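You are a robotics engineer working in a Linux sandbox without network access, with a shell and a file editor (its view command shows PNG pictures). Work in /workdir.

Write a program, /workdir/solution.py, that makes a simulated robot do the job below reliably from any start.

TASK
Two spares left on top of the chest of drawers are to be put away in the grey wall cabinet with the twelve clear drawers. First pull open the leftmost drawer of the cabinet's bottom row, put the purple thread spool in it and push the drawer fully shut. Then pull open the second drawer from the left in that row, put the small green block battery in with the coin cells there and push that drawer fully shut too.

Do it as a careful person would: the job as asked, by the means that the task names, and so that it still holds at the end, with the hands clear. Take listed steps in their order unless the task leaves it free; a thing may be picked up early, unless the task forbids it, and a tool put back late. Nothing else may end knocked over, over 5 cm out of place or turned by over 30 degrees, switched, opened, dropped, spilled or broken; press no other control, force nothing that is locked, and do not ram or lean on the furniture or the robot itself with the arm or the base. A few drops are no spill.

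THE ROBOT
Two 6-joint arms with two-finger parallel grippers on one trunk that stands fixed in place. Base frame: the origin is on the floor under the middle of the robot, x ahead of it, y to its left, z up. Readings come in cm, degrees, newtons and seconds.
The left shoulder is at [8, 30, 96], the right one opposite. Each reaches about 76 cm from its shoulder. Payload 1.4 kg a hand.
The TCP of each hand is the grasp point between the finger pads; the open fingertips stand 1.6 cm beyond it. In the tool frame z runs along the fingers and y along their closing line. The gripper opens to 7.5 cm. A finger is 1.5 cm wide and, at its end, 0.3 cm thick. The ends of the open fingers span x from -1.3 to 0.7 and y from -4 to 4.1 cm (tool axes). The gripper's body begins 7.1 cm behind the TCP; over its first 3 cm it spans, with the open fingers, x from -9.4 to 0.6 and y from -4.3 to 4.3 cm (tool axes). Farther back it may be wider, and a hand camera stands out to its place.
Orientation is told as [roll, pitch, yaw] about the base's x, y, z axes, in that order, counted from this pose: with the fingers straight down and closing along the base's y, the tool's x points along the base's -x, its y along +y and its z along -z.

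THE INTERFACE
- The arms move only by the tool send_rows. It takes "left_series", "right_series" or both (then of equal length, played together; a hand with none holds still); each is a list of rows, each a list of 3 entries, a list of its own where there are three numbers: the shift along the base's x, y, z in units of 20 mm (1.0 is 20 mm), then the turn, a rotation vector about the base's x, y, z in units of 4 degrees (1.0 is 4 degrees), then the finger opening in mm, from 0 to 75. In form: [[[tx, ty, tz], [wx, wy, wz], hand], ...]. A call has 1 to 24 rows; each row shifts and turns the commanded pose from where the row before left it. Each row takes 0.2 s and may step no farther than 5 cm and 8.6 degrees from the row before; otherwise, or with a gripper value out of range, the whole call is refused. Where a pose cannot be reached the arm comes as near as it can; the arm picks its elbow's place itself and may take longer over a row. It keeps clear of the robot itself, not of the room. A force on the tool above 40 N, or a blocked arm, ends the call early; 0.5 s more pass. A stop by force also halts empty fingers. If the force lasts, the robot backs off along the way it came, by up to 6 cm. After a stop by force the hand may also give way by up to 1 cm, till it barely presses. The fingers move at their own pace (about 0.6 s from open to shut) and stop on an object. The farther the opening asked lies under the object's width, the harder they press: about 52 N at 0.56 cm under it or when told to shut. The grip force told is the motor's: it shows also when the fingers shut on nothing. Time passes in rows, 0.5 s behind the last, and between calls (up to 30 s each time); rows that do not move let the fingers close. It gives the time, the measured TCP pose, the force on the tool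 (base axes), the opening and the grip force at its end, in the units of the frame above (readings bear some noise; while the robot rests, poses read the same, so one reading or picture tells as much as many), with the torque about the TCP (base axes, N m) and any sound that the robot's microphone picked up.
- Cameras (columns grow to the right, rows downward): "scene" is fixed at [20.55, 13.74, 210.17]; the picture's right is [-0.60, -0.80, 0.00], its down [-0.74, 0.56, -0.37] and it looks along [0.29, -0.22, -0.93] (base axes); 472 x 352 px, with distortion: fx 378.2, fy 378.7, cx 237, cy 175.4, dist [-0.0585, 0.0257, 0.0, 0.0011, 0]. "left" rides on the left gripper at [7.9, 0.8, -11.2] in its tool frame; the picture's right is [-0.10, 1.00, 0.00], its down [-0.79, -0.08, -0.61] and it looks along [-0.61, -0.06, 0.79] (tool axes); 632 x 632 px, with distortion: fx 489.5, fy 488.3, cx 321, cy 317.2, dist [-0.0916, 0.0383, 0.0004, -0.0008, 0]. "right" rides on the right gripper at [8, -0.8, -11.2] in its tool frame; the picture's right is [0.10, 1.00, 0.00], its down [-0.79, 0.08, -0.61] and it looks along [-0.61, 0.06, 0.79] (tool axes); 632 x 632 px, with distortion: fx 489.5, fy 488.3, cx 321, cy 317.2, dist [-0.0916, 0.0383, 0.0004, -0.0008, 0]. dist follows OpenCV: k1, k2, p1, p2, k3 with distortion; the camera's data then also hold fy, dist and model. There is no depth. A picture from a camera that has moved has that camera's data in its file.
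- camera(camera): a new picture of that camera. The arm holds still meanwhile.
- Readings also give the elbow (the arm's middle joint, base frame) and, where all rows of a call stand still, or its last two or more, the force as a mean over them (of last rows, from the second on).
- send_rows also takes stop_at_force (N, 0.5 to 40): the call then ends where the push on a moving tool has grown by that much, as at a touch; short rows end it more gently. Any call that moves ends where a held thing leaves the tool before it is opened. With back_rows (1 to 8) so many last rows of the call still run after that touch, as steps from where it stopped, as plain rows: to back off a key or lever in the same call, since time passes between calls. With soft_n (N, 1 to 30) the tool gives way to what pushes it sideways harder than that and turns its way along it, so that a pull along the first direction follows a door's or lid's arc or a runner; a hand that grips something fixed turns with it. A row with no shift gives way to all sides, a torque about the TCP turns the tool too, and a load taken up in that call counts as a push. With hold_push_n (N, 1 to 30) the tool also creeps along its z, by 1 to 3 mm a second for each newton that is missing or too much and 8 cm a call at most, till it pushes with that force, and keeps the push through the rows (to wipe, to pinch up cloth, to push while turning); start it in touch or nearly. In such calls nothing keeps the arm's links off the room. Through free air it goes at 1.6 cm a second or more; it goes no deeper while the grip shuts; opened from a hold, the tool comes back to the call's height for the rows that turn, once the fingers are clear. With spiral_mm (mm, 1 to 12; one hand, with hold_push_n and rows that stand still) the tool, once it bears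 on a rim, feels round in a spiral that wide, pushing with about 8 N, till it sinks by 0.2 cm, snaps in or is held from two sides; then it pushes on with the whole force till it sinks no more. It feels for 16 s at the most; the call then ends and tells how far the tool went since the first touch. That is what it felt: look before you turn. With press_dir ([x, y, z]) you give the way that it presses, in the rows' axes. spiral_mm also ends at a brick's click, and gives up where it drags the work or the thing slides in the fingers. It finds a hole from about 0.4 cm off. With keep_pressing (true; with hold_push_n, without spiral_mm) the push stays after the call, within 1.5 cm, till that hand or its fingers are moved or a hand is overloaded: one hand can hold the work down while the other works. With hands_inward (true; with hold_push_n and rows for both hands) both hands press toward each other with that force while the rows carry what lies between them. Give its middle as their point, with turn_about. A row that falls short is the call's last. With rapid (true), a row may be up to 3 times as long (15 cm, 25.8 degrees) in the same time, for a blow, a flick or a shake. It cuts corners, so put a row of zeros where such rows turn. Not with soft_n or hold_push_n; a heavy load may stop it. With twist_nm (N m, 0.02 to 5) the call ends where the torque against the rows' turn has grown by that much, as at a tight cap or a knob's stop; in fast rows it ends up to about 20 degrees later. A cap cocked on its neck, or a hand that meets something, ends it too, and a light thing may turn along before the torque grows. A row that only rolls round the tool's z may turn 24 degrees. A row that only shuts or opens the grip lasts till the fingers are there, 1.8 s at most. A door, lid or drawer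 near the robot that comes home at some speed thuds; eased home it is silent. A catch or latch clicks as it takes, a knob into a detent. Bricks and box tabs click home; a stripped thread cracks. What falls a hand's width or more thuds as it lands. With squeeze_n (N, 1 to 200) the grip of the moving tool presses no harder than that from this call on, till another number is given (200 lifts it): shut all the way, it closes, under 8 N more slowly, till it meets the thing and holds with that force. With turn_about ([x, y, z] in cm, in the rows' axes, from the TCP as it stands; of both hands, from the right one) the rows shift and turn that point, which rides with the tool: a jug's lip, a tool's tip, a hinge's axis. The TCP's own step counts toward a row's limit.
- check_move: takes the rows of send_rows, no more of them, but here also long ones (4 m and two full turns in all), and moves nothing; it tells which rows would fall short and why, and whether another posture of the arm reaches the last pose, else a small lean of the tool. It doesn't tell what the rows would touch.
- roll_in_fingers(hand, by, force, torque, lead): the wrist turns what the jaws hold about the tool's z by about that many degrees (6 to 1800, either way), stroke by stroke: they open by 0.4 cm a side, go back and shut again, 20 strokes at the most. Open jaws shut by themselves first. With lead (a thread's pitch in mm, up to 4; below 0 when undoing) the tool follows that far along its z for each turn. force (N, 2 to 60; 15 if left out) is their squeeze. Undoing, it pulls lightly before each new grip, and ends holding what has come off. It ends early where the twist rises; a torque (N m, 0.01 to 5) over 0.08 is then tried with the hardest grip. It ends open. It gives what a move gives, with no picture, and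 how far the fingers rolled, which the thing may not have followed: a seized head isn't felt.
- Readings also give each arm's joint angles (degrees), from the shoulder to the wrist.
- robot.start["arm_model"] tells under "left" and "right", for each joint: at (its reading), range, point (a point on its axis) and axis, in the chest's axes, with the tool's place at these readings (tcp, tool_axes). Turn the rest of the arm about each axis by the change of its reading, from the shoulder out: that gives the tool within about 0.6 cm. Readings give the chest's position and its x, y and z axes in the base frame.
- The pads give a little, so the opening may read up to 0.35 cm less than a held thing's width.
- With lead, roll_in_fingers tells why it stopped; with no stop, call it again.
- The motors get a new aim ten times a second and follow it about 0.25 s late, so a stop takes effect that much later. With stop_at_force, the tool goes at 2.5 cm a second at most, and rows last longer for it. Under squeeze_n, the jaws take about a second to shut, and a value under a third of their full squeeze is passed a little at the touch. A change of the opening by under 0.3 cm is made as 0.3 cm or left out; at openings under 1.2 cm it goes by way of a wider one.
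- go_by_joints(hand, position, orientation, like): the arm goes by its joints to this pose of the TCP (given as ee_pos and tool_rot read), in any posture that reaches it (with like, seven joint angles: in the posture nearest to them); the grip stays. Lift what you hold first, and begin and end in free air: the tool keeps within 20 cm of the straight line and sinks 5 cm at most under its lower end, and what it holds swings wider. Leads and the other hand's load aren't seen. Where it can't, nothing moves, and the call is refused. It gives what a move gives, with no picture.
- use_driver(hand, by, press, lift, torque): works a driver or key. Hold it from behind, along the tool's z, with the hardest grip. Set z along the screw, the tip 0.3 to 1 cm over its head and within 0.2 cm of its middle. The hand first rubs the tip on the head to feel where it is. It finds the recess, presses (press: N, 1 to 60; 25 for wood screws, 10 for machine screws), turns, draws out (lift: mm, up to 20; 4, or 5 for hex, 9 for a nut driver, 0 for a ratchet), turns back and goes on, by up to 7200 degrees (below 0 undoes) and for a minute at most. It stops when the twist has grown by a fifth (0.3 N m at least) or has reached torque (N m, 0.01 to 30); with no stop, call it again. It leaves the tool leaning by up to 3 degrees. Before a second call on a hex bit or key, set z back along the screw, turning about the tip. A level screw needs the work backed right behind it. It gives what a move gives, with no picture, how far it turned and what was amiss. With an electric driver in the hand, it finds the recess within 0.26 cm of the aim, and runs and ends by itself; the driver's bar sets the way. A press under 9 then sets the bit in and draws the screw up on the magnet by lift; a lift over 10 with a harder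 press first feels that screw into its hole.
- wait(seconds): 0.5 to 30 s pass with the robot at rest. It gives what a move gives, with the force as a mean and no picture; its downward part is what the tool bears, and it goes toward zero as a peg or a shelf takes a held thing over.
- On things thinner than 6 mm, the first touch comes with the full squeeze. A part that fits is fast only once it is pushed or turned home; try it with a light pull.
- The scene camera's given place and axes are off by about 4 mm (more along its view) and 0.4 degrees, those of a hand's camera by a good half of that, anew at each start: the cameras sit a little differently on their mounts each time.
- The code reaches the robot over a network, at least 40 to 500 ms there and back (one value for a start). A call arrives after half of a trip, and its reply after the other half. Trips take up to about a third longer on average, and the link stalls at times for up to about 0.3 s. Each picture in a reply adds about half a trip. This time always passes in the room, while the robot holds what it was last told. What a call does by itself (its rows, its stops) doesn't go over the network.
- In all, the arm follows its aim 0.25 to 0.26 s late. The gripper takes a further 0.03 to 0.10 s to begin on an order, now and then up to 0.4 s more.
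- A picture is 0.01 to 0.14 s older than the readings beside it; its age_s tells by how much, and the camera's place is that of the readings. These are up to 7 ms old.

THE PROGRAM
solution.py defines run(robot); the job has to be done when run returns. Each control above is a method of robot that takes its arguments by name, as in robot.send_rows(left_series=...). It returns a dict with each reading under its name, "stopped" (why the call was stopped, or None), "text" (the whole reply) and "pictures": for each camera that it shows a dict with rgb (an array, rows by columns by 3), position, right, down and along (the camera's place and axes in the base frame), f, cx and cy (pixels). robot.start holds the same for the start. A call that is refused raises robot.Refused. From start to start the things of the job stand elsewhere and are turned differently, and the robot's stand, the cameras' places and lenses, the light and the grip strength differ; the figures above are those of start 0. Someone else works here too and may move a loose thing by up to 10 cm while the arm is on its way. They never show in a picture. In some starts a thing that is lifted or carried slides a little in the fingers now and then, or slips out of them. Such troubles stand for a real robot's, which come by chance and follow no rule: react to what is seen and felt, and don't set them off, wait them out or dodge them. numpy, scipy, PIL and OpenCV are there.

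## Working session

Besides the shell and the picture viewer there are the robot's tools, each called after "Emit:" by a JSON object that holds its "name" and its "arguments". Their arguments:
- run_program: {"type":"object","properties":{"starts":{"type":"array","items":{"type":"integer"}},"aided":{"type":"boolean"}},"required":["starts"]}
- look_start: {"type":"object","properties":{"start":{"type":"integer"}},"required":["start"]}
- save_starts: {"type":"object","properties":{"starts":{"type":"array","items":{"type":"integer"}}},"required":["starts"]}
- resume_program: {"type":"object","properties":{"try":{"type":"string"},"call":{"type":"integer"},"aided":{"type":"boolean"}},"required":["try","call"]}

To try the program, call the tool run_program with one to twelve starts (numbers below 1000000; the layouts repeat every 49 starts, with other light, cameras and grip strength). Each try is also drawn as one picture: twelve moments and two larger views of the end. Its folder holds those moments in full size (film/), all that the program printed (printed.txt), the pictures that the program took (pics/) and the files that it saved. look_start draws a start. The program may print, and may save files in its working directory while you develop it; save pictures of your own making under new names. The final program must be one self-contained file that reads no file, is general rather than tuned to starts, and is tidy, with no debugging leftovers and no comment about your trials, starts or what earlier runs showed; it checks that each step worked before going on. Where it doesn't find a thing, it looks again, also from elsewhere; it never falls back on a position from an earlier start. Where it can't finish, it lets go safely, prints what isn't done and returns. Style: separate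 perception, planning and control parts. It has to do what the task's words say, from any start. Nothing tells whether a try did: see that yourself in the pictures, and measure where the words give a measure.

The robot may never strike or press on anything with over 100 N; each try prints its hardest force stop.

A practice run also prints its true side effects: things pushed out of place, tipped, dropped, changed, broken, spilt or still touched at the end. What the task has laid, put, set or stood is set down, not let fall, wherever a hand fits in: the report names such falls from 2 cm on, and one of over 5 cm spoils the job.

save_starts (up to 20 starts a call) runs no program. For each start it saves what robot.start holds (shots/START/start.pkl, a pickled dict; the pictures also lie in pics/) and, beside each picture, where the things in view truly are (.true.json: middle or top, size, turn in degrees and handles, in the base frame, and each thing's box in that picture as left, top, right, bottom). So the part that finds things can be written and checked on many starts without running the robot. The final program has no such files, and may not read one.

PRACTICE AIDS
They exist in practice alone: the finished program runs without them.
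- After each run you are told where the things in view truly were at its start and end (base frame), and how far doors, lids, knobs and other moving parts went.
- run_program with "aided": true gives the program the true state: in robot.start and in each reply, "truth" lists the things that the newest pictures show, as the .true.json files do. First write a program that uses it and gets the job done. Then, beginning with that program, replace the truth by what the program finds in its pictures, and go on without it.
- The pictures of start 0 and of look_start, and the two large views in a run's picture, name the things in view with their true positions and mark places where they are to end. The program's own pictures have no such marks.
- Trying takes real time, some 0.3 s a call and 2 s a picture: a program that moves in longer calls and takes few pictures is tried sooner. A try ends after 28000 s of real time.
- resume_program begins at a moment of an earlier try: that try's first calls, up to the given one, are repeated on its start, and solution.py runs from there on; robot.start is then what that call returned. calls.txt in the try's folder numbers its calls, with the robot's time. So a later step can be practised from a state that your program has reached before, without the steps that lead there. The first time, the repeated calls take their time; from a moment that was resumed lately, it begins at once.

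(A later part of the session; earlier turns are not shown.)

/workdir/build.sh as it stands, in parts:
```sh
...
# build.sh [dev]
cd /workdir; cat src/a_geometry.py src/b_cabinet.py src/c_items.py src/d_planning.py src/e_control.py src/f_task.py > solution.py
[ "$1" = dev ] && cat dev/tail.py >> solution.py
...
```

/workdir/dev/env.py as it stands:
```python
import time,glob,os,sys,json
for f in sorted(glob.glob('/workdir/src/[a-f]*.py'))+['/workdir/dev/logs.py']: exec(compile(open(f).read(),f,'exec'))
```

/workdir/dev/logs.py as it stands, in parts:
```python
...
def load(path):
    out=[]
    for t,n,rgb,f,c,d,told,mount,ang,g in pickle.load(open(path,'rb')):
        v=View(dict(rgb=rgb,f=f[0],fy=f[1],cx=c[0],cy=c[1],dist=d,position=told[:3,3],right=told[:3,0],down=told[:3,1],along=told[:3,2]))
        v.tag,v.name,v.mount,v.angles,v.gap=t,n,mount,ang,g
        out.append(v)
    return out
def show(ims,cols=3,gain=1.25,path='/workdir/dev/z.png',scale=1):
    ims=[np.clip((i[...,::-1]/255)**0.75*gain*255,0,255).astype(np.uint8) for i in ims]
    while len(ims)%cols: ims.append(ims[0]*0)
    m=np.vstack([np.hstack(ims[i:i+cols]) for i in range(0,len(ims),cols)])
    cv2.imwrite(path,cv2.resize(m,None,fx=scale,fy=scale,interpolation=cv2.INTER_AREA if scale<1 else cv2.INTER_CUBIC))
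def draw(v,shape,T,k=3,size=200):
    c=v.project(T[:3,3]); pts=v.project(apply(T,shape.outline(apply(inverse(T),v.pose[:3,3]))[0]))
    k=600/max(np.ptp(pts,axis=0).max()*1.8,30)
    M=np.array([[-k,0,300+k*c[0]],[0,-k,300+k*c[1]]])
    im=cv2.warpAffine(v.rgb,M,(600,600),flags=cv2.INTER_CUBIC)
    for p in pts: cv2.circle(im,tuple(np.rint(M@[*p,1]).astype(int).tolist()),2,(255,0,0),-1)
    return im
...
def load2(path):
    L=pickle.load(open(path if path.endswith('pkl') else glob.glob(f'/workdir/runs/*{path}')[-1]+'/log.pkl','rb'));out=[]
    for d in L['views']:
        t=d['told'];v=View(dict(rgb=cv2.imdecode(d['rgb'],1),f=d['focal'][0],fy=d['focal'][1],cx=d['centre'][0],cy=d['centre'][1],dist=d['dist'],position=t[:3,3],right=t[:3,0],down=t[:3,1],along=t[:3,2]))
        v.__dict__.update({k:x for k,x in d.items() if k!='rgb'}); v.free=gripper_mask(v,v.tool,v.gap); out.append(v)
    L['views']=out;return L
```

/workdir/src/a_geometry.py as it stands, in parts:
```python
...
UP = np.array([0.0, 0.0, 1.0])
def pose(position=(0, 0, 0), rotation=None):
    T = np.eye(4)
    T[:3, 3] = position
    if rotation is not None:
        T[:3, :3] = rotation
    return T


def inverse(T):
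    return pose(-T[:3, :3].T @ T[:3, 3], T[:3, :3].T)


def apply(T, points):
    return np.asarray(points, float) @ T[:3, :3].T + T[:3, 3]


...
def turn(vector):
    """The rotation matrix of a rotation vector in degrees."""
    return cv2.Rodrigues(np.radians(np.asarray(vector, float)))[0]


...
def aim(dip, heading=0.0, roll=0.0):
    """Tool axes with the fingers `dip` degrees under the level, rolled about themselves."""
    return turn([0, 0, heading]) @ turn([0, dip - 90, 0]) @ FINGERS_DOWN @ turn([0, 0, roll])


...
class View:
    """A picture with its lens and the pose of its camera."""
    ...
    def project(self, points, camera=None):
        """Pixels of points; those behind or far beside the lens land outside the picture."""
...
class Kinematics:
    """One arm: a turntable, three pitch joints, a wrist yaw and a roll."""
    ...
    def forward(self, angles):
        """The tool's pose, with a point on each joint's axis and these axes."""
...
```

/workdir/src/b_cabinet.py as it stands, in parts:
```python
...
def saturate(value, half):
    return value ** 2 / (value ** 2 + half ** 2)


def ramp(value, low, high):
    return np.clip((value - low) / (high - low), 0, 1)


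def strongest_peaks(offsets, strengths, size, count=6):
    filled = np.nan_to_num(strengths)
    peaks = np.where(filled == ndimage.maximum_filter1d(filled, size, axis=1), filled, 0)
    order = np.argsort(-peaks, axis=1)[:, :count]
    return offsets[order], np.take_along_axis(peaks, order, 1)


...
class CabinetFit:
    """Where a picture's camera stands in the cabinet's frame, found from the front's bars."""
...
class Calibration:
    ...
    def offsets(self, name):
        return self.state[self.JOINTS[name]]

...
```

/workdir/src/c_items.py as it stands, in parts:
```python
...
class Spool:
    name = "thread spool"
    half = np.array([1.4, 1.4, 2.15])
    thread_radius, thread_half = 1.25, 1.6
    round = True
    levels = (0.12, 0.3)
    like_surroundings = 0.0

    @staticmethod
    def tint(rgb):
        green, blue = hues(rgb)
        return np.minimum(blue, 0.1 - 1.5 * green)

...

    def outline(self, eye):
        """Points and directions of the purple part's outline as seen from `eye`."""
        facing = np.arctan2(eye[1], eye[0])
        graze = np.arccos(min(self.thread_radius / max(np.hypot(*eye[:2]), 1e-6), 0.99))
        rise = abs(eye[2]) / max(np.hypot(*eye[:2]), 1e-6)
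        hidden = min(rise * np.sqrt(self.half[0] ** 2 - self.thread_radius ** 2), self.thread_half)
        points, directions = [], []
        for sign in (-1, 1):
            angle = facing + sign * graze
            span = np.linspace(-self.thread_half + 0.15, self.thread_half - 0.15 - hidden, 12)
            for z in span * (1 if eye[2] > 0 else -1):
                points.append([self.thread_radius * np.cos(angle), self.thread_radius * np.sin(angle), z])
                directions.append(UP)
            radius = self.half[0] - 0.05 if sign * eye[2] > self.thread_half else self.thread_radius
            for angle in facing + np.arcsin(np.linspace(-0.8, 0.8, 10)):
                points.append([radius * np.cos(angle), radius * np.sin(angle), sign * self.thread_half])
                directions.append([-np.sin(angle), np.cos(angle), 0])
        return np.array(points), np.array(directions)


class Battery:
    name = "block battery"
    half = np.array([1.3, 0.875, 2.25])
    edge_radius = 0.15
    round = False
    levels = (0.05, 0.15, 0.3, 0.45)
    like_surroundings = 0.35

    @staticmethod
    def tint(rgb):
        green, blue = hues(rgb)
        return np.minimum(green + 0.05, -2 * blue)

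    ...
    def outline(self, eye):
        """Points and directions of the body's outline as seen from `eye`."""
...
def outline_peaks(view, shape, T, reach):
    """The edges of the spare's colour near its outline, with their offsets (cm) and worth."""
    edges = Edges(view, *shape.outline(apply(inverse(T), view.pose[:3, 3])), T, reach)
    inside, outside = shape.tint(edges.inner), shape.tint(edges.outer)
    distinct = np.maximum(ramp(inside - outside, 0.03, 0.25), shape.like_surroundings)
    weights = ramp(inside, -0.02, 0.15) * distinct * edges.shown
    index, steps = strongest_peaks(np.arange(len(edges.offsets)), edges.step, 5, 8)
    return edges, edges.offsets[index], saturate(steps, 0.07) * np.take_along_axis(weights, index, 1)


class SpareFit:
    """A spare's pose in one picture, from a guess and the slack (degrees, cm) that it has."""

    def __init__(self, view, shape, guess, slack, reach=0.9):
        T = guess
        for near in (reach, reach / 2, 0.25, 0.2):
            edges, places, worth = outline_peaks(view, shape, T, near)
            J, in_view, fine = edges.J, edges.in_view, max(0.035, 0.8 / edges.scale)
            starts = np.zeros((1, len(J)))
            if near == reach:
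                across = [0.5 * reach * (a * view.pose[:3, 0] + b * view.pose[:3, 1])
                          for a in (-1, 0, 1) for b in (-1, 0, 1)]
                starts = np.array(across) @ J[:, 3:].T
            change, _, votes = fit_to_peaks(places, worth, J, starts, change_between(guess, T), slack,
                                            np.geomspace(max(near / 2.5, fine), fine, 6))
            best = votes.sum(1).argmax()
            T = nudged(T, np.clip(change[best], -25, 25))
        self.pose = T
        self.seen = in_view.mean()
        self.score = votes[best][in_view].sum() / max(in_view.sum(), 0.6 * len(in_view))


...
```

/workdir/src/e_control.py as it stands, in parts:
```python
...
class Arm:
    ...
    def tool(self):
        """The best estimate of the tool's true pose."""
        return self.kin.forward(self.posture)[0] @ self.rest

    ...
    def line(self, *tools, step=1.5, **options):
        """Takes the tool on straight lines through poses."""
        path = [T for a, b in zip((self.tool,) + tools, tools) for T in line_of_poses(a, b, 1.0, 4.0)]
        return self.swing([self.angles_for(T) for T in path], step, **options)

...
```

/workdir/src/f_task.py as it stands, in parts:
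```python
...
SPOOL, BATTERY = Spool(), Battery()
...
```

Emit:
{"name": "run_program", "arguments": {"starts": [0], "aided": true}}

```text
start 0: the program ran to its end; ended at 136 s after 80 calls; force stops 0; side effects: none; picture: runs/011_start0/film.png
truly, at the start (base frame, cm): bottom left parts cabinet drawer middle [72.3, 1.6, 117.0], slid to 0.0 (shut 0.0, open 12.5); thread spool middle [47.6, 16.8, 88.1], turned -54.0 degrees; bottom second parts cabinet drawer middle [72.3, -8.1, 117.0], slid to 0.0 (shut 0.0, open 12.5); block battery middle [37.7, -6.1, 88.4], turned 68.0 degrees; used battery box middle [45.8, -22.5, 90.0], turned -84.0 degrees; steel parts dish middle [53.8, -43.5, 88.1], turned -90.0 degrees; socket block switch middle [44.5, 55.5, 78.8], slid to 0.0 (shut 0.0, open 1.2); flux remover bottle middle [60.8, 12.0, 97.2], turned -70.0 degrees; top chest drawer middle [51.4, -13.0, 69.1], slid to 0.0 (shut 0.0, open 34.3); measuring jug middle [63.0, 57.0, 82.2], turned 30.0 degrees; water bottle middle [65.8, -5.0, 96.6], turned -90.0 degrees
truly, at the end (base frame, cm): bottom left parts cabinet drawer middle [72.3, 1.6, 117.0], slid to 0.0 (shut 0.0, open 12.5); thread spool middle [47.6, 16.8, 88.1], turned -54.0 degrees; bottom left parts cabinet drawer inside top [72.4, 1.6, 114.2], turned -90.0 degrees; bottom second parts cabinet drawer middle [72.3, -8.1, 117.0], slid to 0.0 (shut 0.0, open 12.5); block battery middle [37.7, -6.1, 88.4], turned 68.0 degrees; flux remover bottle middle [60.8, 12.0, 97.2], turned -70.0 degrees; water bottle middle [65.8, -5.0, 96.6], turned -90.0 degrees; lid middle [65.8, -5.0, 107.0], turned -90.0 degrees; flux remover bottle trigger middle [59.8, 14.9, 104.0],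 turned to -0.0 degrees (shut 0.0, open 20.0); used battery box middle [45.8, -22.5, 90.0], turned -84.0 degrees; valve cap middle [69.5, 0.0, 114.8], turned -90.0 degrees; valve cap middle [69.5, 3.0, 114.8], turned -90.0 degrees; valve cap middle [73.0, 0.0, 114.8], turned -90.0 degrees; valve cap middle [73.0, 3.0, 114.8], turned -90.0 degrees; top chest drawer middle [51.4, -13.0, 69.1], slid to 0.0 (shut 0.0, open 34.3); sensor cover middle [72.5, -17.9, 114.3], turned 0.0 degrees
truly, parts that move: bottom left parts cabinet drawer slides from 0 (shut) to 125 (open) mm: 0 at the start, 0 to 0 on the way, 0 at the end; bottom second parts cabinet drawer slides from 0 (shut) to 125 (open) mm: 0 at the start, 0 to 0 on the way, 0 at the end; socket block switch slides from 0 (shut) to 12 (open) mm: 0 at the start, 0 to 0 on the way, 0 at the end; top chest drawer slides from 0 (shut) to 343 (open) mm: 0 at the start, 0 to 0 on the way, 0 at the end; flux remover bottle trigger turns from 0 (shut) to 20 (open) degrees: -0 at the start, -0 to -0 on the way, -0 at the end; middle left parts cabinet drawer slides from 0 (shut) to 125 (open) mm: 0 at the start, 0 to 0 on the way, 0 at the end; middle second parts cabinet drawer slides from 0 (shut) to 125 (open) mm: 0 at the start, 0 to 0 on the way, 0 at the end; top left parts cabinet drawer slides from 0 (shut) to 125 (open) mm: 0 at the start, 0 to 0 on the way, 0 at the end
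['stopped', 'text', 't', 'left_ee_pos', 'left_tool_rot', 'left_ft_force', 'left_torque', 'left_finger_gap', 'left_grasp_force', 'left_joint angles', 'left_elbow', 'right_ee_pos', 'right_tool_rot', 'right_ft_force', 'right_torque', 'right_finger_gap', 'right_grasp_force', 'right_joint angles', 'right_elbow', 'chest position', 'chest axes', 'truth', 'pictures', 'arm_model']
50 1.2:1.30/2 0.9:0.87/2 0.6:0.63/1 0.3:0.34/2 -0.0:0.18/4 -0.3:0.17/4 -0.6:0.14/6 -0.9:0.12/6 -1.2:0.11/8 -1.5:0.09/8 -1.8:0.08/9 
24 1.2:1.26/2 0.9:0.97/4 0.6:0.63/1 0.3:0.42/2 -0.0:0.12/4 -0.3:0.11/6 -0.6:0.08/7 -0.9:0.07/9 -1.2:0.06/12 -1.5:0.03/14 -1.8:0.02/16 
18 1.2:1.48/3 0.9:1.08/2 0.6:0.84/1 0.3:0.54/2 -0.0:0.29/4 -0.3:0.25/7 -0.6:0.24/8 -0.9:0.22/10 -1.2:0.19/11 -1.5:0.19/14 
12 1.2:1.49/1 0.9:1.18/3 0.6:0.91/3 0.3:0.60/3 -0.0:0.38/3 -0.3:0.38/5 -0.6:0.38/6 -0.9:0.34/8 -1.2:0.35/9 -1.5:0.35/11 -1.8:0.34/12 
['stopped', 'text', 't', 'left_ee_pos', 'left_tool_rot', 'left_ft_force', 'left_mean force', 'left_torque', 'left_finger_gap', 'left_grasp_force', 'left_joint angles', 'left_elbow', 'right_ee_pos', 'right_tool_rot', 'right_ft_force', 'right_mean force', 'right_torque', 'right_finger_gap', 'right_grasp_force', 'right_joint angles', 'right_elbow', 'chest position', 'chest axes', 'truth', 'pictures']
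calls 80 robot time 135.6 cpu 6.0
```

```bash
cd /workdir && cat > dev/v8.py <<'E'
exec(open('/workdir/dev/env.py').read())
ims=[]
for s in (4,13,8,35):
    S=pickle.load(open(f'/workdir/shots/{s}/start.pkl','rb'))
    v=View(S['pictures']['scene'])
    chest=pose(S["chest position"], np.array(S["chest axes"]).T); kin=Kinematics(S['arm_model']['right'],chest)
    q=np.array(S['right_joint angles'])[Kinematics.MOVING]
    T,P,A=kin.forward(q); w=apply(T,kin.wrist)
    c=v.project(w); k=6
    M=np.array([[k,0,350-k*c[0]],[0,k,350-k*c[1]]])
    im=cv2.warpAffine(v.rgb,M,(700,700),flags=cv2.INTER_CUBIC)
    im=np.clip((im/255)**0.6*300,0,255).astype(np.uint8)
    for d in range(0,13,2):
        p=M@[*v.project(w+[d,0,0]),1]; cv2.circle(im,tuple(np.rint(p).astype(int).tolist()),3,(255,0,0),-1)
        p=M@[*v.project(w+[d,0,3]),1]; cv2.circle(im,tuple(np.rint(p).astype(int).tolist()),2,(255,255,0),-1)
    for z in (113,):
        x=59.8 if s in(4,35) else 64.8
        a,b=[tuple(np.rint(M@[*v.project(np.array([x,y,z])),1]).astype(int).tolist()) for y in (-20,-37)]
        cv2.line(im,a,b,(0,255,0),1)
    ims.append(im)
show(ims,cols=2,gain=1.0)
E
python dev/v8.py
```

```text
(no output)
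```

View /workdir/dev/z.png

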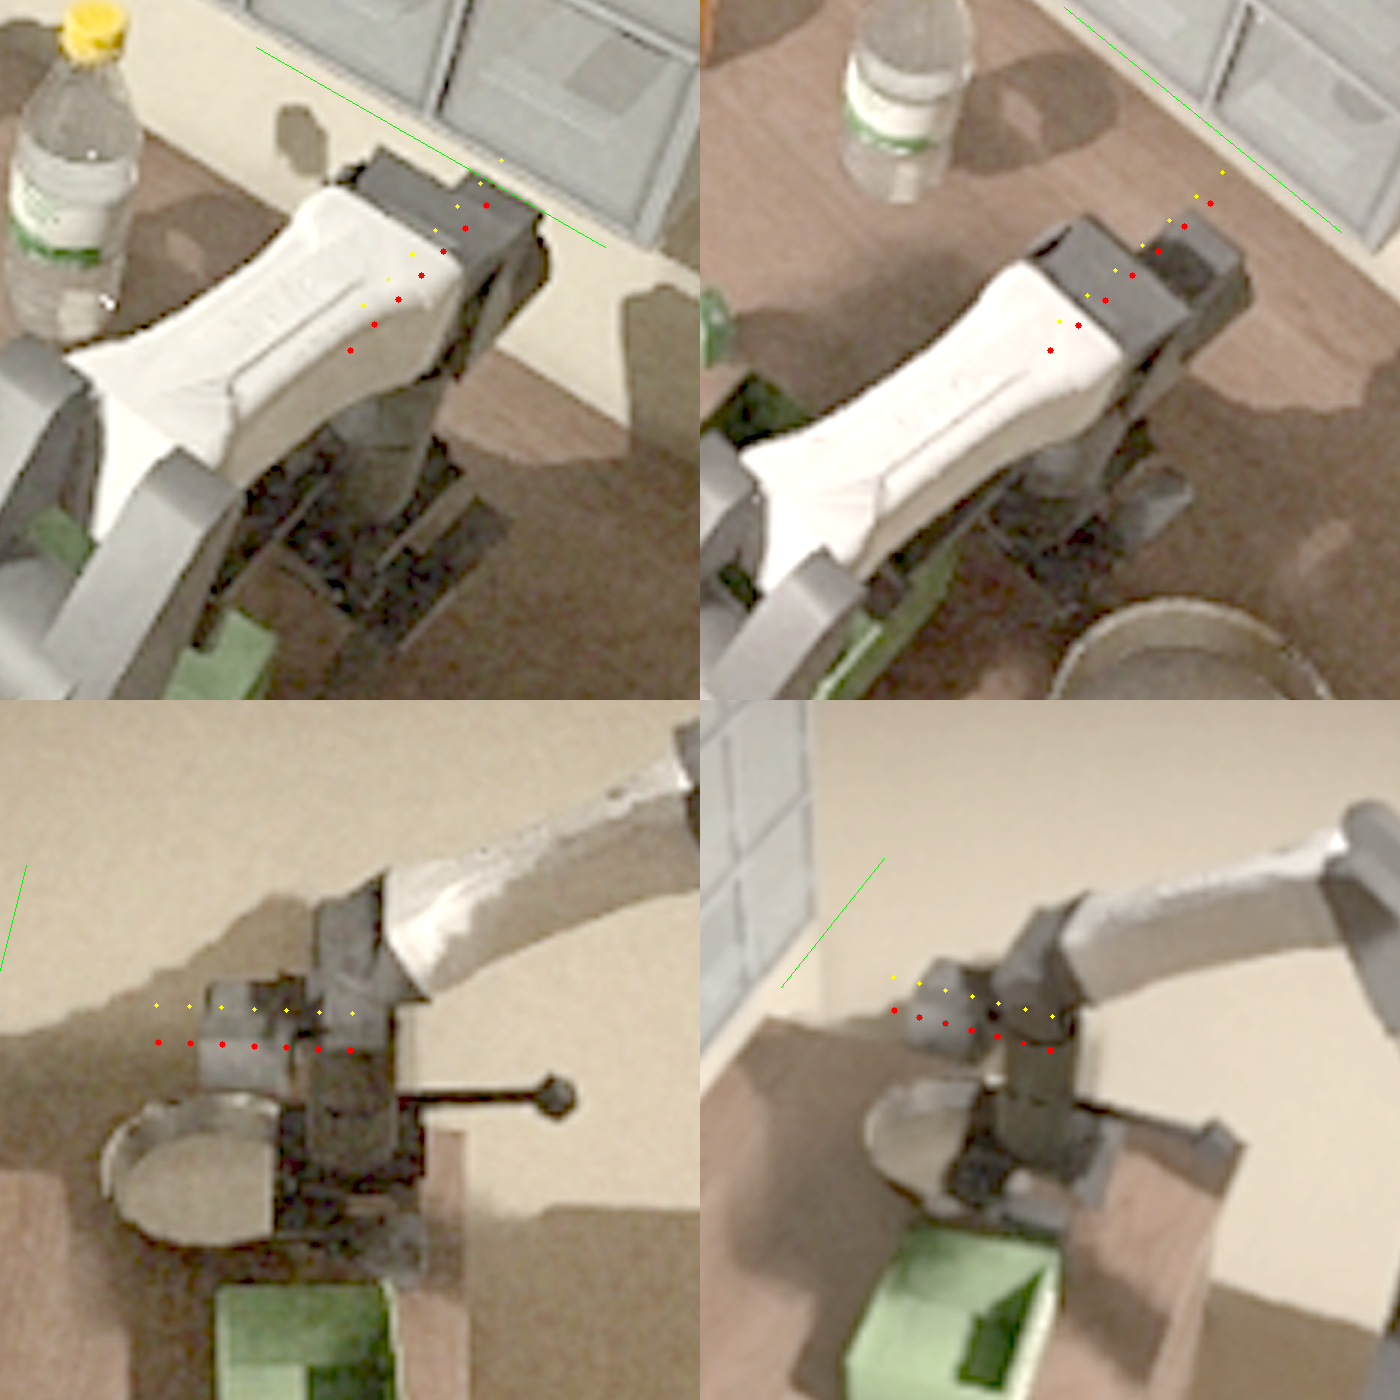

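```bash
cd /workdir && python - <<'E'
s=open('src/c_items.py').read()
a=s.index('    def outline(self, eye):\n        """Points and directions of the purple'); b=s.index('class Battery:')
s=s[:a]+'''    def outline(self, eye):
        """Points and directions of the purple part's outline as seen from `eye`."""
        facing, distance = np.arctan2(eye[1], eye[0]), max(np.hypot(*eye[:2]), 1.5)
        radius, length = self.thread
        hidden = abs(eye[2]) / distance * np.sqrt(self.flange[0] ** 2 - radius ** 2)
        span = np.linspace(0.1 - length, np.clip(self.flange[1] - hidden, 0, length) - 0.1, 12)
        points, directions = [], []
        for sign in (-1, 1):
            angle = facing + sign * np.arccos(radius / distance)
            for z in span * np.copysign(1, eye[2]):
                points.append([radius * np.cos(angle), radius * np.sin(angle), z])
                directions.append(UP)
            slope = lambda circle: (circle[1] - sign * eye[2]) / (distance - circle[0])
            end = min(max(self.thread, self.chamfer, key=slope), self.flange, key=slope)
            for angle in facing + np.arcsin(np.linspace(-0.9, 0.9, 10) / end[0]):
                points.append([end[0] * np.cos(angle), end[0] * np.sin(angle), sign * end[1]])
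                directions.append([-np.sin(angle), np.cos(angle), 0])
        return np.array(points), np.array(directions)


'''+s[b:]
s=s.replace("    thread_radius, thread_half = 1.25, 1.6\n","    thread, chamfer, flange = (1.25, 1.45), (1.05, 1.6), (1.4, 1.82)  # circles: radius, height\n")
open('src/c_items.py','w').write(s)
E
cat > dev/v6.py <<'E'
exec(open('/workdir/dev/env.py').read())
ims=[]
for r in ['009_start0','010_start4','010_start6','010_start11','010_start13','010_start14','010_start33']:
    L=load2(r); V=L['views']; TR={vi:tr for n,vi,tr in L['truth']}
    H=[t for tr in TR.values() for t in tr if t['name']=='bottom left parts cabinet drawer'][0]['handles'][0]
    cab=pose(np.array(H)+[0.8,4.85,-5.33]); done=set()
    for i,v in enumerate(V):
        if v.tag.startswith('sight_cabinet<put_in'):
            name='thread spool' if i<30 else 'block battery'
            if name in done: continue
            done.add(name)
            fit=CabinetFit(v,inverse(cab)@v.pose,2,2,3)
            cam=cab@fit.camera; tool=cam@inverse(v.mount)
            t=[t for t in TR[i] if t['name']==name][0]; shape=SPOOL if name=='thread spool' else BATTERY
            held=apply(inverse(tool),t['centre']); dip=np.degrees(np.arcsin(-tool[2,2]))
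            R=aim(dip+t['tilt']).T
            if shape is BATTERY:
                held=held+R@[0,0,-0.15]
                if v.gap>2.2: R=R@turn([0,0,90])
            G=pose(held,R); s=''
            for j in (i-2,i-1,i,i+2):
                if j>=len(V): continue
                w=V[j]; f=SpareFit(w,shape,w.tool@G,[.1,.1,3,1,1,1],0.8); s+=f' {(inverse(w.tool)@f.pose)[[0,2],3]-held[[0,2]]} {f.score:.2f}'
                if j==i: ims.append(draw(w,shape,f.pose))
            print(r,name[:6],'held',held,s)
show(ims,cols=5,scale=0.5)
E
python dev/v6.py
```

```text
009_start0 thread held [ 2.12 -0.08  1.08]  [0.22 0.4 ] 0.66 [-0.06  0.23] 0.80 [0.   0.13] 0.79 [-0.29  0.61] 0.74
009_start0 block  held [ 1.94 -0.06  1.87]  [0.12 0.02] 0.84 [0.12 0.09] 0.86 [0.09 0.16] 0.90 [0.12 0.19] 0.92
010_start4 thread held [ 2.19 -0.08  1.61]  [-0.05  0.35] 0.70 [0.04 0.22] 0.79 [0.09 0.13] 0.78 [0.04 0.19] 0.82
010_start6 thread held [ 2.21 -0.02  1.42]  [-0.02  0.23] 0.70 [0.04 0.16] 0.81 [0.05 0.09] 0.81 [0.05 0.09] 0.80
010_start6 block  held [ 1.24 -0.1   2.58]  [ 1.01 -0.66] 0.73 [-0.37  1.4 ] 0.81 [0.05 0.06] 0.81 [0.09 0.  ] 0.86
010_start11 thread held [ 2.23 -0.11  1.43]  [-0.11  0.49] 0.54 [-0.   0.3] 0.82 [-0.27  0.7 ] 0.70 [-0.27  0.69] 0.68
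010_start11 block  held [1.81 0.03 1.45]  [0.18 0.2 ] 0.53 [0.02 0.23] 0.58 [0.03 0.12] 0.86 [-0.06  0.21] 0.60
010_start13 thread held [2.29 0.09 1.45]  [-0.08  0.34] 0.66 [0.04 0.13] 0.79 [-0.01  0.2 ] 0.78 [0.09 0.06] 0.77
010_start14 thread held [ 2.08 -0.07  0.78]  [-0.15  0.72] 0.71 [-0.06  0.69] 0.69 [-0.17  0.7 ] 0.73 [-0.14  0.7 ] 0.75
010_start33 thread held [2.06 0.13 1.64]  [0.15 0.24] 0.76 [0.23 0.17] 0.83 [-0.03  0.42] 0.73
```

View /workdir/dev/z.png

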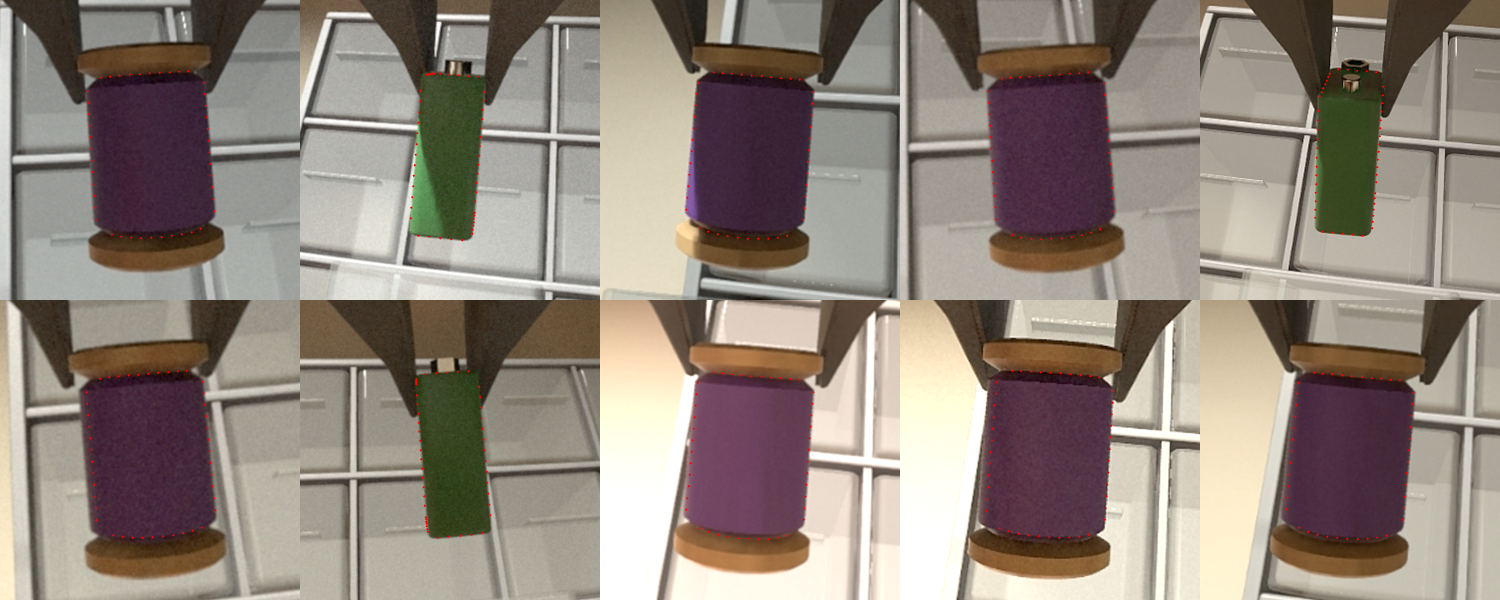

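```bash
cd /workdir && cat > dev/v9.py <<'E'
exec(open('/workdir/dev/env.py').read())
L=load2('010_start11'); v=L['views'][20]
G=v.tool@pose([2.23,-0.11,1.43],aim(30).T)
edges,places,worth=outline_peaks(v,SPOOL,G,0.3)
for k in (3,6,9,25,28,31,16,38):
    print(k,places[k][:4],worth[k][:4])
k=6
for k in (6,28):
  print(np.column_stack([edges.offsets,edges.step[k],edges.inner[k],SPOOL.tint(edges.inner[k]),SPOOL.tint(edges.outer[k])])[4:-4:1])
E
python dev/v9.py
```

```text
3 [ 0.04 -0.13 -0.25 -0.31] [0.69 0.68 0.05 0.  ]
6 [ 0.06 -0.31 -0.24  0.24] [0.69 0.   0.05 0.  ]
9 [ 0.06 -0.21  0.21  0.31] [0.93 0.17 0.   0.  ]
25 [-0.04  0.18  0.06  0.31] [0.98 0.   0.01 0.  ]
28 [-0.04  0.13  0.31 -0.21] [0.98 0.   0.   0.05]
31 [-0.04  0.1   0.28 -0.2 ] [0.98 0.   0.   0.06]
16 [-0.06  0.2   0.07  0.31] [0.83 0.   0.71 0.  ]
38 [-0.13 -0.31  0.08  0.22] [0.94 0.   0.   0.  ]
[[ -0.25   0.02  33.07  14.52  26.78   0.49   0.38]
 [ -0.24   0.02  32.45  14.04  26.27   0.5    0.36]
 [ -0.22   0.02  31.81  13.59  25.72   0.5    0.33]
 [ -0.21   0.02  31.28  13.23  25.2    0.5    0.31]
 [ -0.2    0.02  30.94  13.03  24.76   0.5    0.28]
 [ -0.18   0.02  30.86  13.04  24.48   0.49   0.26]
 [ -0.17   0.04  30.98  13.19  24.33   0.48   0.23]
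 [ -0.15   0.05  31.16  13.42  24.22   0.46   0.21]
 [ -0.14   0.06  31.33  13.69  24.13   0.44   0.18]
 [ -0.13   0.06  31.47  13.96  24.06   0.43   0.15]
 [ -0.11   0.07  31.59  14.23  24.03   0.41   0.12]
 [ -0.1    0.08  31.73  14.56  24.03   0.39   0.08]
 [ -0.08   0.1   31.98  14.99  24.13   0.38   0.04]
 [ -0.07   0.11  32.38  15.55  24.32   0.36   0.01]
 [ -0.06   0.12  32.9   16.22  24.55   0.33  -0.03]
 [ -0.04   0.13  33.55  16.95  24.82   0.31  -0.05]
 [ -0.03   0.14  34.34  17.79  25.2    0.28  -0.07]
 [ -0.01   0.16  35.3   18.72  25.68   0.26  -0.08]
 [  0.     0.22  36.41  19.78  26.3    0.23  -0.09]
 [  0.01   0.31  37.72  21.06  27.08   0.21  -0.1 ]
 [  0.03   0.41  39.19  22.52  27.98   0.18  -0.1 ]
 [  0.04   0.49  40.75  24.17  28.93   0.15  -0.1 ]
 [  0.06   0.51  42.43  26.09  29.96   0.12  -0.1 ]
 [  0.07   0.46  44.39  28.47  31.28   0.08  -0.1 ]
 [  0.08   0.38  46.97  31.65  33.26   0.04  -0.1 ]
 [  0.1    0.26  50.76  36.26  36.51   0.01  -0.1 ]
 [  0.11   0.16  56.15  42.68  41.48  -0.03  -0.1 ]
 [  0.13   0.08  63.32  51.12  48.37  -0.05  -0.1 ]
 [  0.14   0.03  71.93  61.19  56.83  -0.07  -0.1 ]
 [  0.15   0.01  81.05  71.89  65.95  -0.08  -0.1 ]
 [  0.17   0.    89.64  82.07  74.64  -0.09  -0.11]
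 [  0.18   0.    96.76  90.61  81.92  -0.1   -0.11]
 [  0.2    0.   101.9   96.86  87.22  -0.1   -0.11]
 [  0.21   0.   105.03 100.75  90.49  -0.1   -0.11]
 [  0.22   0.   106.69 102.79  92.22  -0.1   -0.11]
 [  0.24   0.   107.35 103.53  92.91  -0.1   -0.11]
 [  0.25   0.   107.56 103.68  93.11  -0.1   -0.11]]
[[ -0.25   0.02  32.53  16.64  26.98   0.39   0.36]
 [ -0.24   0.03  32.57  16.7   26.95   0.39   0.36]
 [ -0.22   0.05  32.56  16.73  26.91   0.38   0.34]
 [ -0.21   0.05  32.56  16.77  26.88   0.38   0.32]
 [ -0.2    0.04  32.56  16.83  26.85   0.38   0.29]
 [ -0.18   0.03  32.53  16.85  26.77   0.37   0.24]
 [ -0.17   0.01  32.39  16.82  26.58   0.37   0.18]
 [ -0.15   0.01  32.12  16.7   26.26   0.37   0.11]
 [ -0.14   0.02  31.72  16.46  25.81   0.36   0.06]
 [ -0.13   0.04  31.21  16.14  25.31   0.36   0.01]
 [ -0.11   0.08  30.74  15.83  24.87   0.36  -0.02]
 [ -0.1    0.14  30.36  15.62  24.56   0.36  -0.04]
 [ -0.08   0.23  30.12  15.5   24.37   0.36  -0.06]
 [ -0.07   0.33  30.04  15.54  24.29   0.36  -0.07]
 [ -0.06   0.41  30.12  15.77  24.27   0.34  -0.08]
 [ -0.04   0.44  30.43  16.27  24.33   0.32  -0.09]
 [ -0.03   0.42  31.1   17.21  24.57   0.29  -0.1 ]
 [ -0.01   0.34  32.33  18.84  25.2    0.24  -0.1 ]
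 [  0.     0.23  34.42  21.5   26.61   0.18  -0.09]
 [  0.01   0.11  37.64  25.44  29.12   0.11  -0.09]
 [  0.03   0.05  42.04  30.72  32.85   0.06  -0.08]
 [  0.04   0.03  47.44  37.12  37.67   0.01  -0.08]
 [  0.06   0.07  53.29  43.93  42.98  -0.02  -0.07]
 [  0.07   0.14  58.8   50.34  48.01  -0.04  -0.07]
 [  0.08   0.21  63.22  55.54  51.98  -0.06  -0.07]
 [  0.1    0.29  66.13  59.07  54.49  -0.07  -0.07]
 [  0.11   0.33  67.78  61.18  55.81  -0.08  -0.07]
 [  0.13   0.36  68.78  62.53  56.58  -0.09  -0.07]
 [  0.14   0.34  69.94  63.93  57.63  -0.1   -0.07]
 [  0.15   0.3   72.07  66.26  59.76  -0.1   -0.07]
 [  0.17   0.23  75.81  70.17  63.53  -0.09  -0.07]
 [  0.18   0.15  81.35  75.89  69.1   -0.09  -0.07]
 [  0.2    0.09  88.63  83.36  76.36  -0.08  -0.07]
 [  0.21   0.04  97.35  92.24  84.94  -0.08  -0.08]
 [  0.22   0.   106.81 101.79  94.14  -0.07  -0.09]
 [  0.24   0.03 116.11 111.1  103.08  -0.07  -0.09]
 [  0.25   0.07 124.35 119.24 110.88  -0.07  -0.1 ]]
```

```bash
cd /workdir && python - <<'E'
s=open('src/c_items.py').read()
old=s[s.index("    index, steps = strongest_peaks(np.arange"):s.index("class SpareFit")]
new='''    index, steps = strongest_peaks(np.arange(len(edges.offsets)), edges.step, 5, 8)
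    places, weights = edges.offsets[index], np.take_along_axis(weights, index, 1)
    close = np.abs(places[:, :, None] - places[:, None]) < 0.25
    rival = np.max((steps * weights)[:, None] * close, axis=2)
    return edges, places, saturate(steps, 0.07) * weights * ramp(steps * weights / (rival + 1e-6), 0.1, 0.6)


'''
s=s.replace(old,new)
open('src/c_items.py','w').write(s)
E
python dev/v6.py; cat dev/t9.py
```

```text
009_start0 thread held [ 2.12 -0.08  1.08]  [0.21 0.41] 0.66 [-0.06  0.24] 0.80 [-0.24  0.54] 0.69 [-0.29  0.61] 0.67
009_start0 block  held [ 1.94 -0.06  1.87]  [0.12 0.02] 0.84 [0.1  0.13] 0.86 [0.09 0.16] 0.90 [0.12 0.19] 0.92
010_start4 thread held [ 2.19 -0.08  1.61]  [-0.05  0.35] 0.70 [0.08 0.17] 0.75 [-0.19  0.61] 0.72 [0.04 0.19] 0.81
010_start6 thread held [ 2.21 -0.02  1.42]  [-0.02  0.23] 0.69 [0.05 0.15] 0.79 [0.06 0.08] 0.77 [0.05 0.08] 0.79
010_start6 block  held [ 1.24 -0.1   2.58]  [ 0.99 -0.62] 0.72 [ 0.11 -0.25] 0.82 [0.05 0.06] 0.81 [0.09 0.  ] 0.86
010_start11 thread held [ 2.23 -0.11  1.43]  [-0.12  0.5 ] 0.55 [-0.   0.3] 0.81 [-0.24  0.65] 0.64 [-0.27  0.68] 0.66
010_start11 block  held [1.81 0.03 1.45]  [0.18 0.2 ] 0.52 [0.02 0.23] 0.58 [0.03 0.12] 0.86 [-0.06  0.21] 0.60
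010_start13 thread held [2.29 0.09 1.45]  [-0.08  0.35] 0.65 [0.05 0.12] 0.78 [-0.15  0.45] 0.73 [0.11 0.03] 0.75
010_start14 thread held [ 2.08 -0.07  0.78]  [-0.15  0.72] 0.70 [-0.07  0.7 ] 0.70 [-0.17  0.69] 0.73 [-0.14  0.7 ] 0.75
010_start33 thread held [2.06 0.13 1.64]  [0.16 0.22] 0.75 [0.23 0.17] 0.83 [-0.03  0.42] 0.74
exec(open('dev/env.py').read())
yaw=lambda T:np.degrees(np.arctan2(T[1,0],T[0,0]))
out=[]
for st in(4,8,13,2,21,26,35,6):
    L=load2(f'008_start{st}');V=L['views'];T={t['name']:t for t in L['start']['truth']}
    h=np.array(T['bottom left parts cabinet drawer']['handles'][0]);S=View(L['start']['pictures']['scene'])
    for k,n in((BatteryBox,'used battery box'),(SprayBottle,'flux remover bottle')):
        r=[]
        for W in([V[5],V[6],V[8],V[9]],[V[5],V[6],V[8],V[9],S],[S]):
            P=find_bystander(W,k,np.array([h[0]-14,h[1]-8,86]))
            r.append(None if P is None else np.append(P[:2,3]-T[n]['centre'][:2],wrap(yaw(P)-T[n]['yaw'],180)).round(1))
        print(st,n[:4],*r)
    for sh,n in((Spool(),'thread spool'),(Battery(),'block battery')):
        for i in(5,8):
            t=time.time();f=find_spare(V[i],sh,86)
            if f: print('    ',n,i,'%.2f %.2f'%(f.score,f.seen),f.pose[:3,3]-T[n]['centre'],f.pose[2,2].round(1),'' if sh.round else wrap(yaw(f.pose)-T[n]['yaw'],180).round(),round(time.time()-t,1))
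            if f and not sh.round: out.append(draw(V[i],sh,f.pose))
show(out,6,scale=0.45,gain=1.1)
```

```bash
cd /workdir && cat > dev/v10.py <<'E'
exec(open('/workdir/dev/env.py').read())
cases=[]
for r in ['009_start0','010_start4','010_start6','010_start11','010_start13','010_start14','010_start33']:
    L=load2(r); V=L['views']; TR={vi:tr for n,vi,tr in L['truth']}
    H=[t for tr in TR.values() for t in tr if t['name']=='bottom left parts cabinet drawer'][0]['handles'][0]
    cab=pose(np.array(H)+[0.8,4.85,-5.33])
    i,v=[(i,v) for i,v in enumerate(V) if v.tag.startswith('sight_cabinet<put_in')][0]
    fit=CabinetFit(v,inverse(cab)@v.pose,2,2,3); cam=cab@fit.camera; tool=cam@inverse(v.mount)
    t=[t for t in TR[i] if t['name']=='thread spool'][0]
    G=pose(apply(inverse(tool),t['centre']),aim(np.degrees(np.arcsin(-tool[2,2]))+t['tilt']).T)
    for j in (i-2,i-1,i,i+2):
        if j<len(V): cases.append((V[j],G))
for R in (1.25,1.22):
  for h in (1.45,1.38,1.32):
    for ch in ((1.05,0.15),(1.05,0.1),(0.95,0.15),(0.95,0.2)):
        Spool.thread=(R,h); Spool.chamfer=(ch[0],h+ch[1]); sc=[];dz=[]
        for w,G in cases:
            f=SpareFit(w,SPOOL,w.tool@G,[.1,.1,3,1,1,1],0.8); sc.append(f.score); dz.append((inverse(w.tool)@f.pose)[2,3]-G[2,3])
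        print(R,h,ch,np.mean(sc).round(3),np.median(dz).round(2),np.std(dz).round(2))
E
python dev/v10.py
```

```text
1.25 1.45 (1.05, 0.15) 0.727 0.35 0.22
1.25 1.45 (1.05, 0.1) 0.801 0.13 0.12
1.25 1.45 (0.95, 0.15) 0.744 0.21 0.19
1.25 1.45 (0.95, 0.2) 0.676 0.44 0.39
1.25 1.38 (1.05, 0.15) 0.819 0.04 0.09
1.25 1.38 (1.05, 0.1) 0.802 -0.19 0.08
1.25 1.38 (0.95, 0.15) 0.811 -0.01 0.08
1.25 1.38 (0.95, 0.2) 0.773 0.19 0.15
1.25 1.32 (1.05, 0.15) 0.792 -0.23 0.08
1.25 1.32 (1.05, 0.1) 0.697 -0.41 0.25
1.25 1.32 (0.95, 0.15) 0.753 -0.29 0.1
1.25 1.32 (0.95, 0.2) 0.816 -0.05 0.08
1.22 1.45 (1.05, 0.15) 0.659 0.37 0.31
1.22 1.45 (1.05, 0.1) 0.738 -0.01 0.2
1.22 1.45 (0.95, 0.15) 0.68 0.11 0.34
1.22 1.45 (0.95, 0.2) 0.631 0.64 0.46
1.22 1.38 (1.05, 0.15) 0.774 -0.07 0.16
1.22 1.38 (1.05, 0.1) 0.819 -0.31 0.09
1.22 1.38 (0.95, 0.15) 0.784 -0.14 0.13
1.22 1.38 (0.95, 0.2) 0.711 -0.02 0.25
1.22 1.32 (1.05, 0.15) 0.825 -0.35 0.08
1.22 1.32 (1.05, 0.1) 0.774 -0.57 0.1
1.22 1.32 (0.95, 0.15) 0.805 -0.39 0.07
1.22 1.32 (0.95, 0.2) 0.797 -0.18 0.1
```

```bash
cd /workdir && sed -i 's/(1.25, 1.45), (1.05, 1.6), (1.4, 1.82)/(1.25, 1.38), (1.05, 1.53), (1.4, 1.82)/' src/c_items.py && cat > dev/v11.py <<'E'
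exec(open('/workdir/dev/env.py').read())
P=[]
for s in range(40):
    S=pickle.load(open(f'/workdir/shots/{s}/start.pkl','rb')); p=S['pictures']['scene']; P.append(list(p['position'])+[p['f']])
print(np.array(P).round().astype(int).tolist())
E
python dev/v11.py; cat dev/t11.py
```

```text
[[21, 14, 210, 378], [26, 8, 212, 422], [-4, 69, 215, 399], [16, 53, 191, 297], [-4, -51, 175, 330], [18, -45, 198, 440], [17, -49, 199, 440], [12, 96, 193, 383], [43, 63, 188, 330], [24, 41, 200, 357], [38, 64, 186, 393], [25, 58, 187, 304], [13, -50, 199, 296], [-2, -57, 220, 440], [16, 42, 194, 352], [49, -8, 213, 440], [27, -4, 209, 438], [32, 111, 187, 440], [1, 40, 185, 349], [10, 33, 195, 376], [17, -43, 198, 440], [24, -3, 209, 439], [41, 56, 198, 401], [14, 49, 190, 290], [67, 77, 176, 372], [51, 61, 191, 440], [18, 59, 188, 293], [0, 93, 189, 393], [20, -11, 210, 361], [40, -9, 216, 440], [18, 50, 194, 303], [16, 56, 185, 283], [37, 82, 217, 440], [16, 53, 187, 276], [18, 59, 188, 293], [16, 61, 181, 285], [-6, 115, 232, 440], [52, 77, 178, 386], [33, 139, 217, 440], [19, 96, 202, 401]]
exec(open('dev/env.py').read())
class R: pass
for st in range(40):
    r=R();r.start=pickle.load(open(f'shots/{st}/start.pkl','rb'))
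    T={t['name']:t for t in json.load(open(f'shots/{st}/pics/000_scene.true.json'))['things']}
    j=Job(r);j.calibration.state[4:]=0;j.calibration.begin(np.array(T['bottom left parts cabinet drawer']['handles'][0])+[.8,4.85,-5.33])
    P=lambda n,z=None:pose(T[n]['centre'][:2]+[z or T[n]['centre'][2]],turn([0,0,T[n]['yaw']]))
    L=j.layout;L.bystanders={BatteryBox:P('used battery box',86)@pose(rotation=turn([0,0,0])),SprayBottle:P('flux remover bottle',86)}
    L.spares={SPOOL:P('thread spool'),BATTERY:P('block battery')}
    for a in j.arms:a.angles=a.angles_for(pose([27,32*a.kin.side,110],aim(40)))
    out=[]
    for sh,c,b in((SPOOL,0,2.4),(BATTERY,1,6.5)):
        L.travel=[0]*4;L.travel[c]=12.5
        for a in j.arms:
            t=time.time();g,cost=choose_grasp(j.room(a,sh),sh,L.spares[sh])
            if g is None: out.append(a.name[0]+' none');continue
            held=inverse(g.tool(L.spares[sh]))@L.spares[sh]
            rl=Release(a.kin,L.drawer(c),sh,held,g.width,b)
            out.append('%s d%d h%+4d c%4.1f f%.1f d%2d'%(a.name[0],g.dip,wrap(g.heading-a.kin.bearing(L.spares[sh][:3,3])),cost,rl.fall,getattr(rl,'dip',-1)))
        del L.spares[sh]
    print(st,L.cabinet[:2,3],' | '.join(out))
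q=j.arms[0].angles;print(body_balls(j.arms[0].kin,q,3)[-3:])
```

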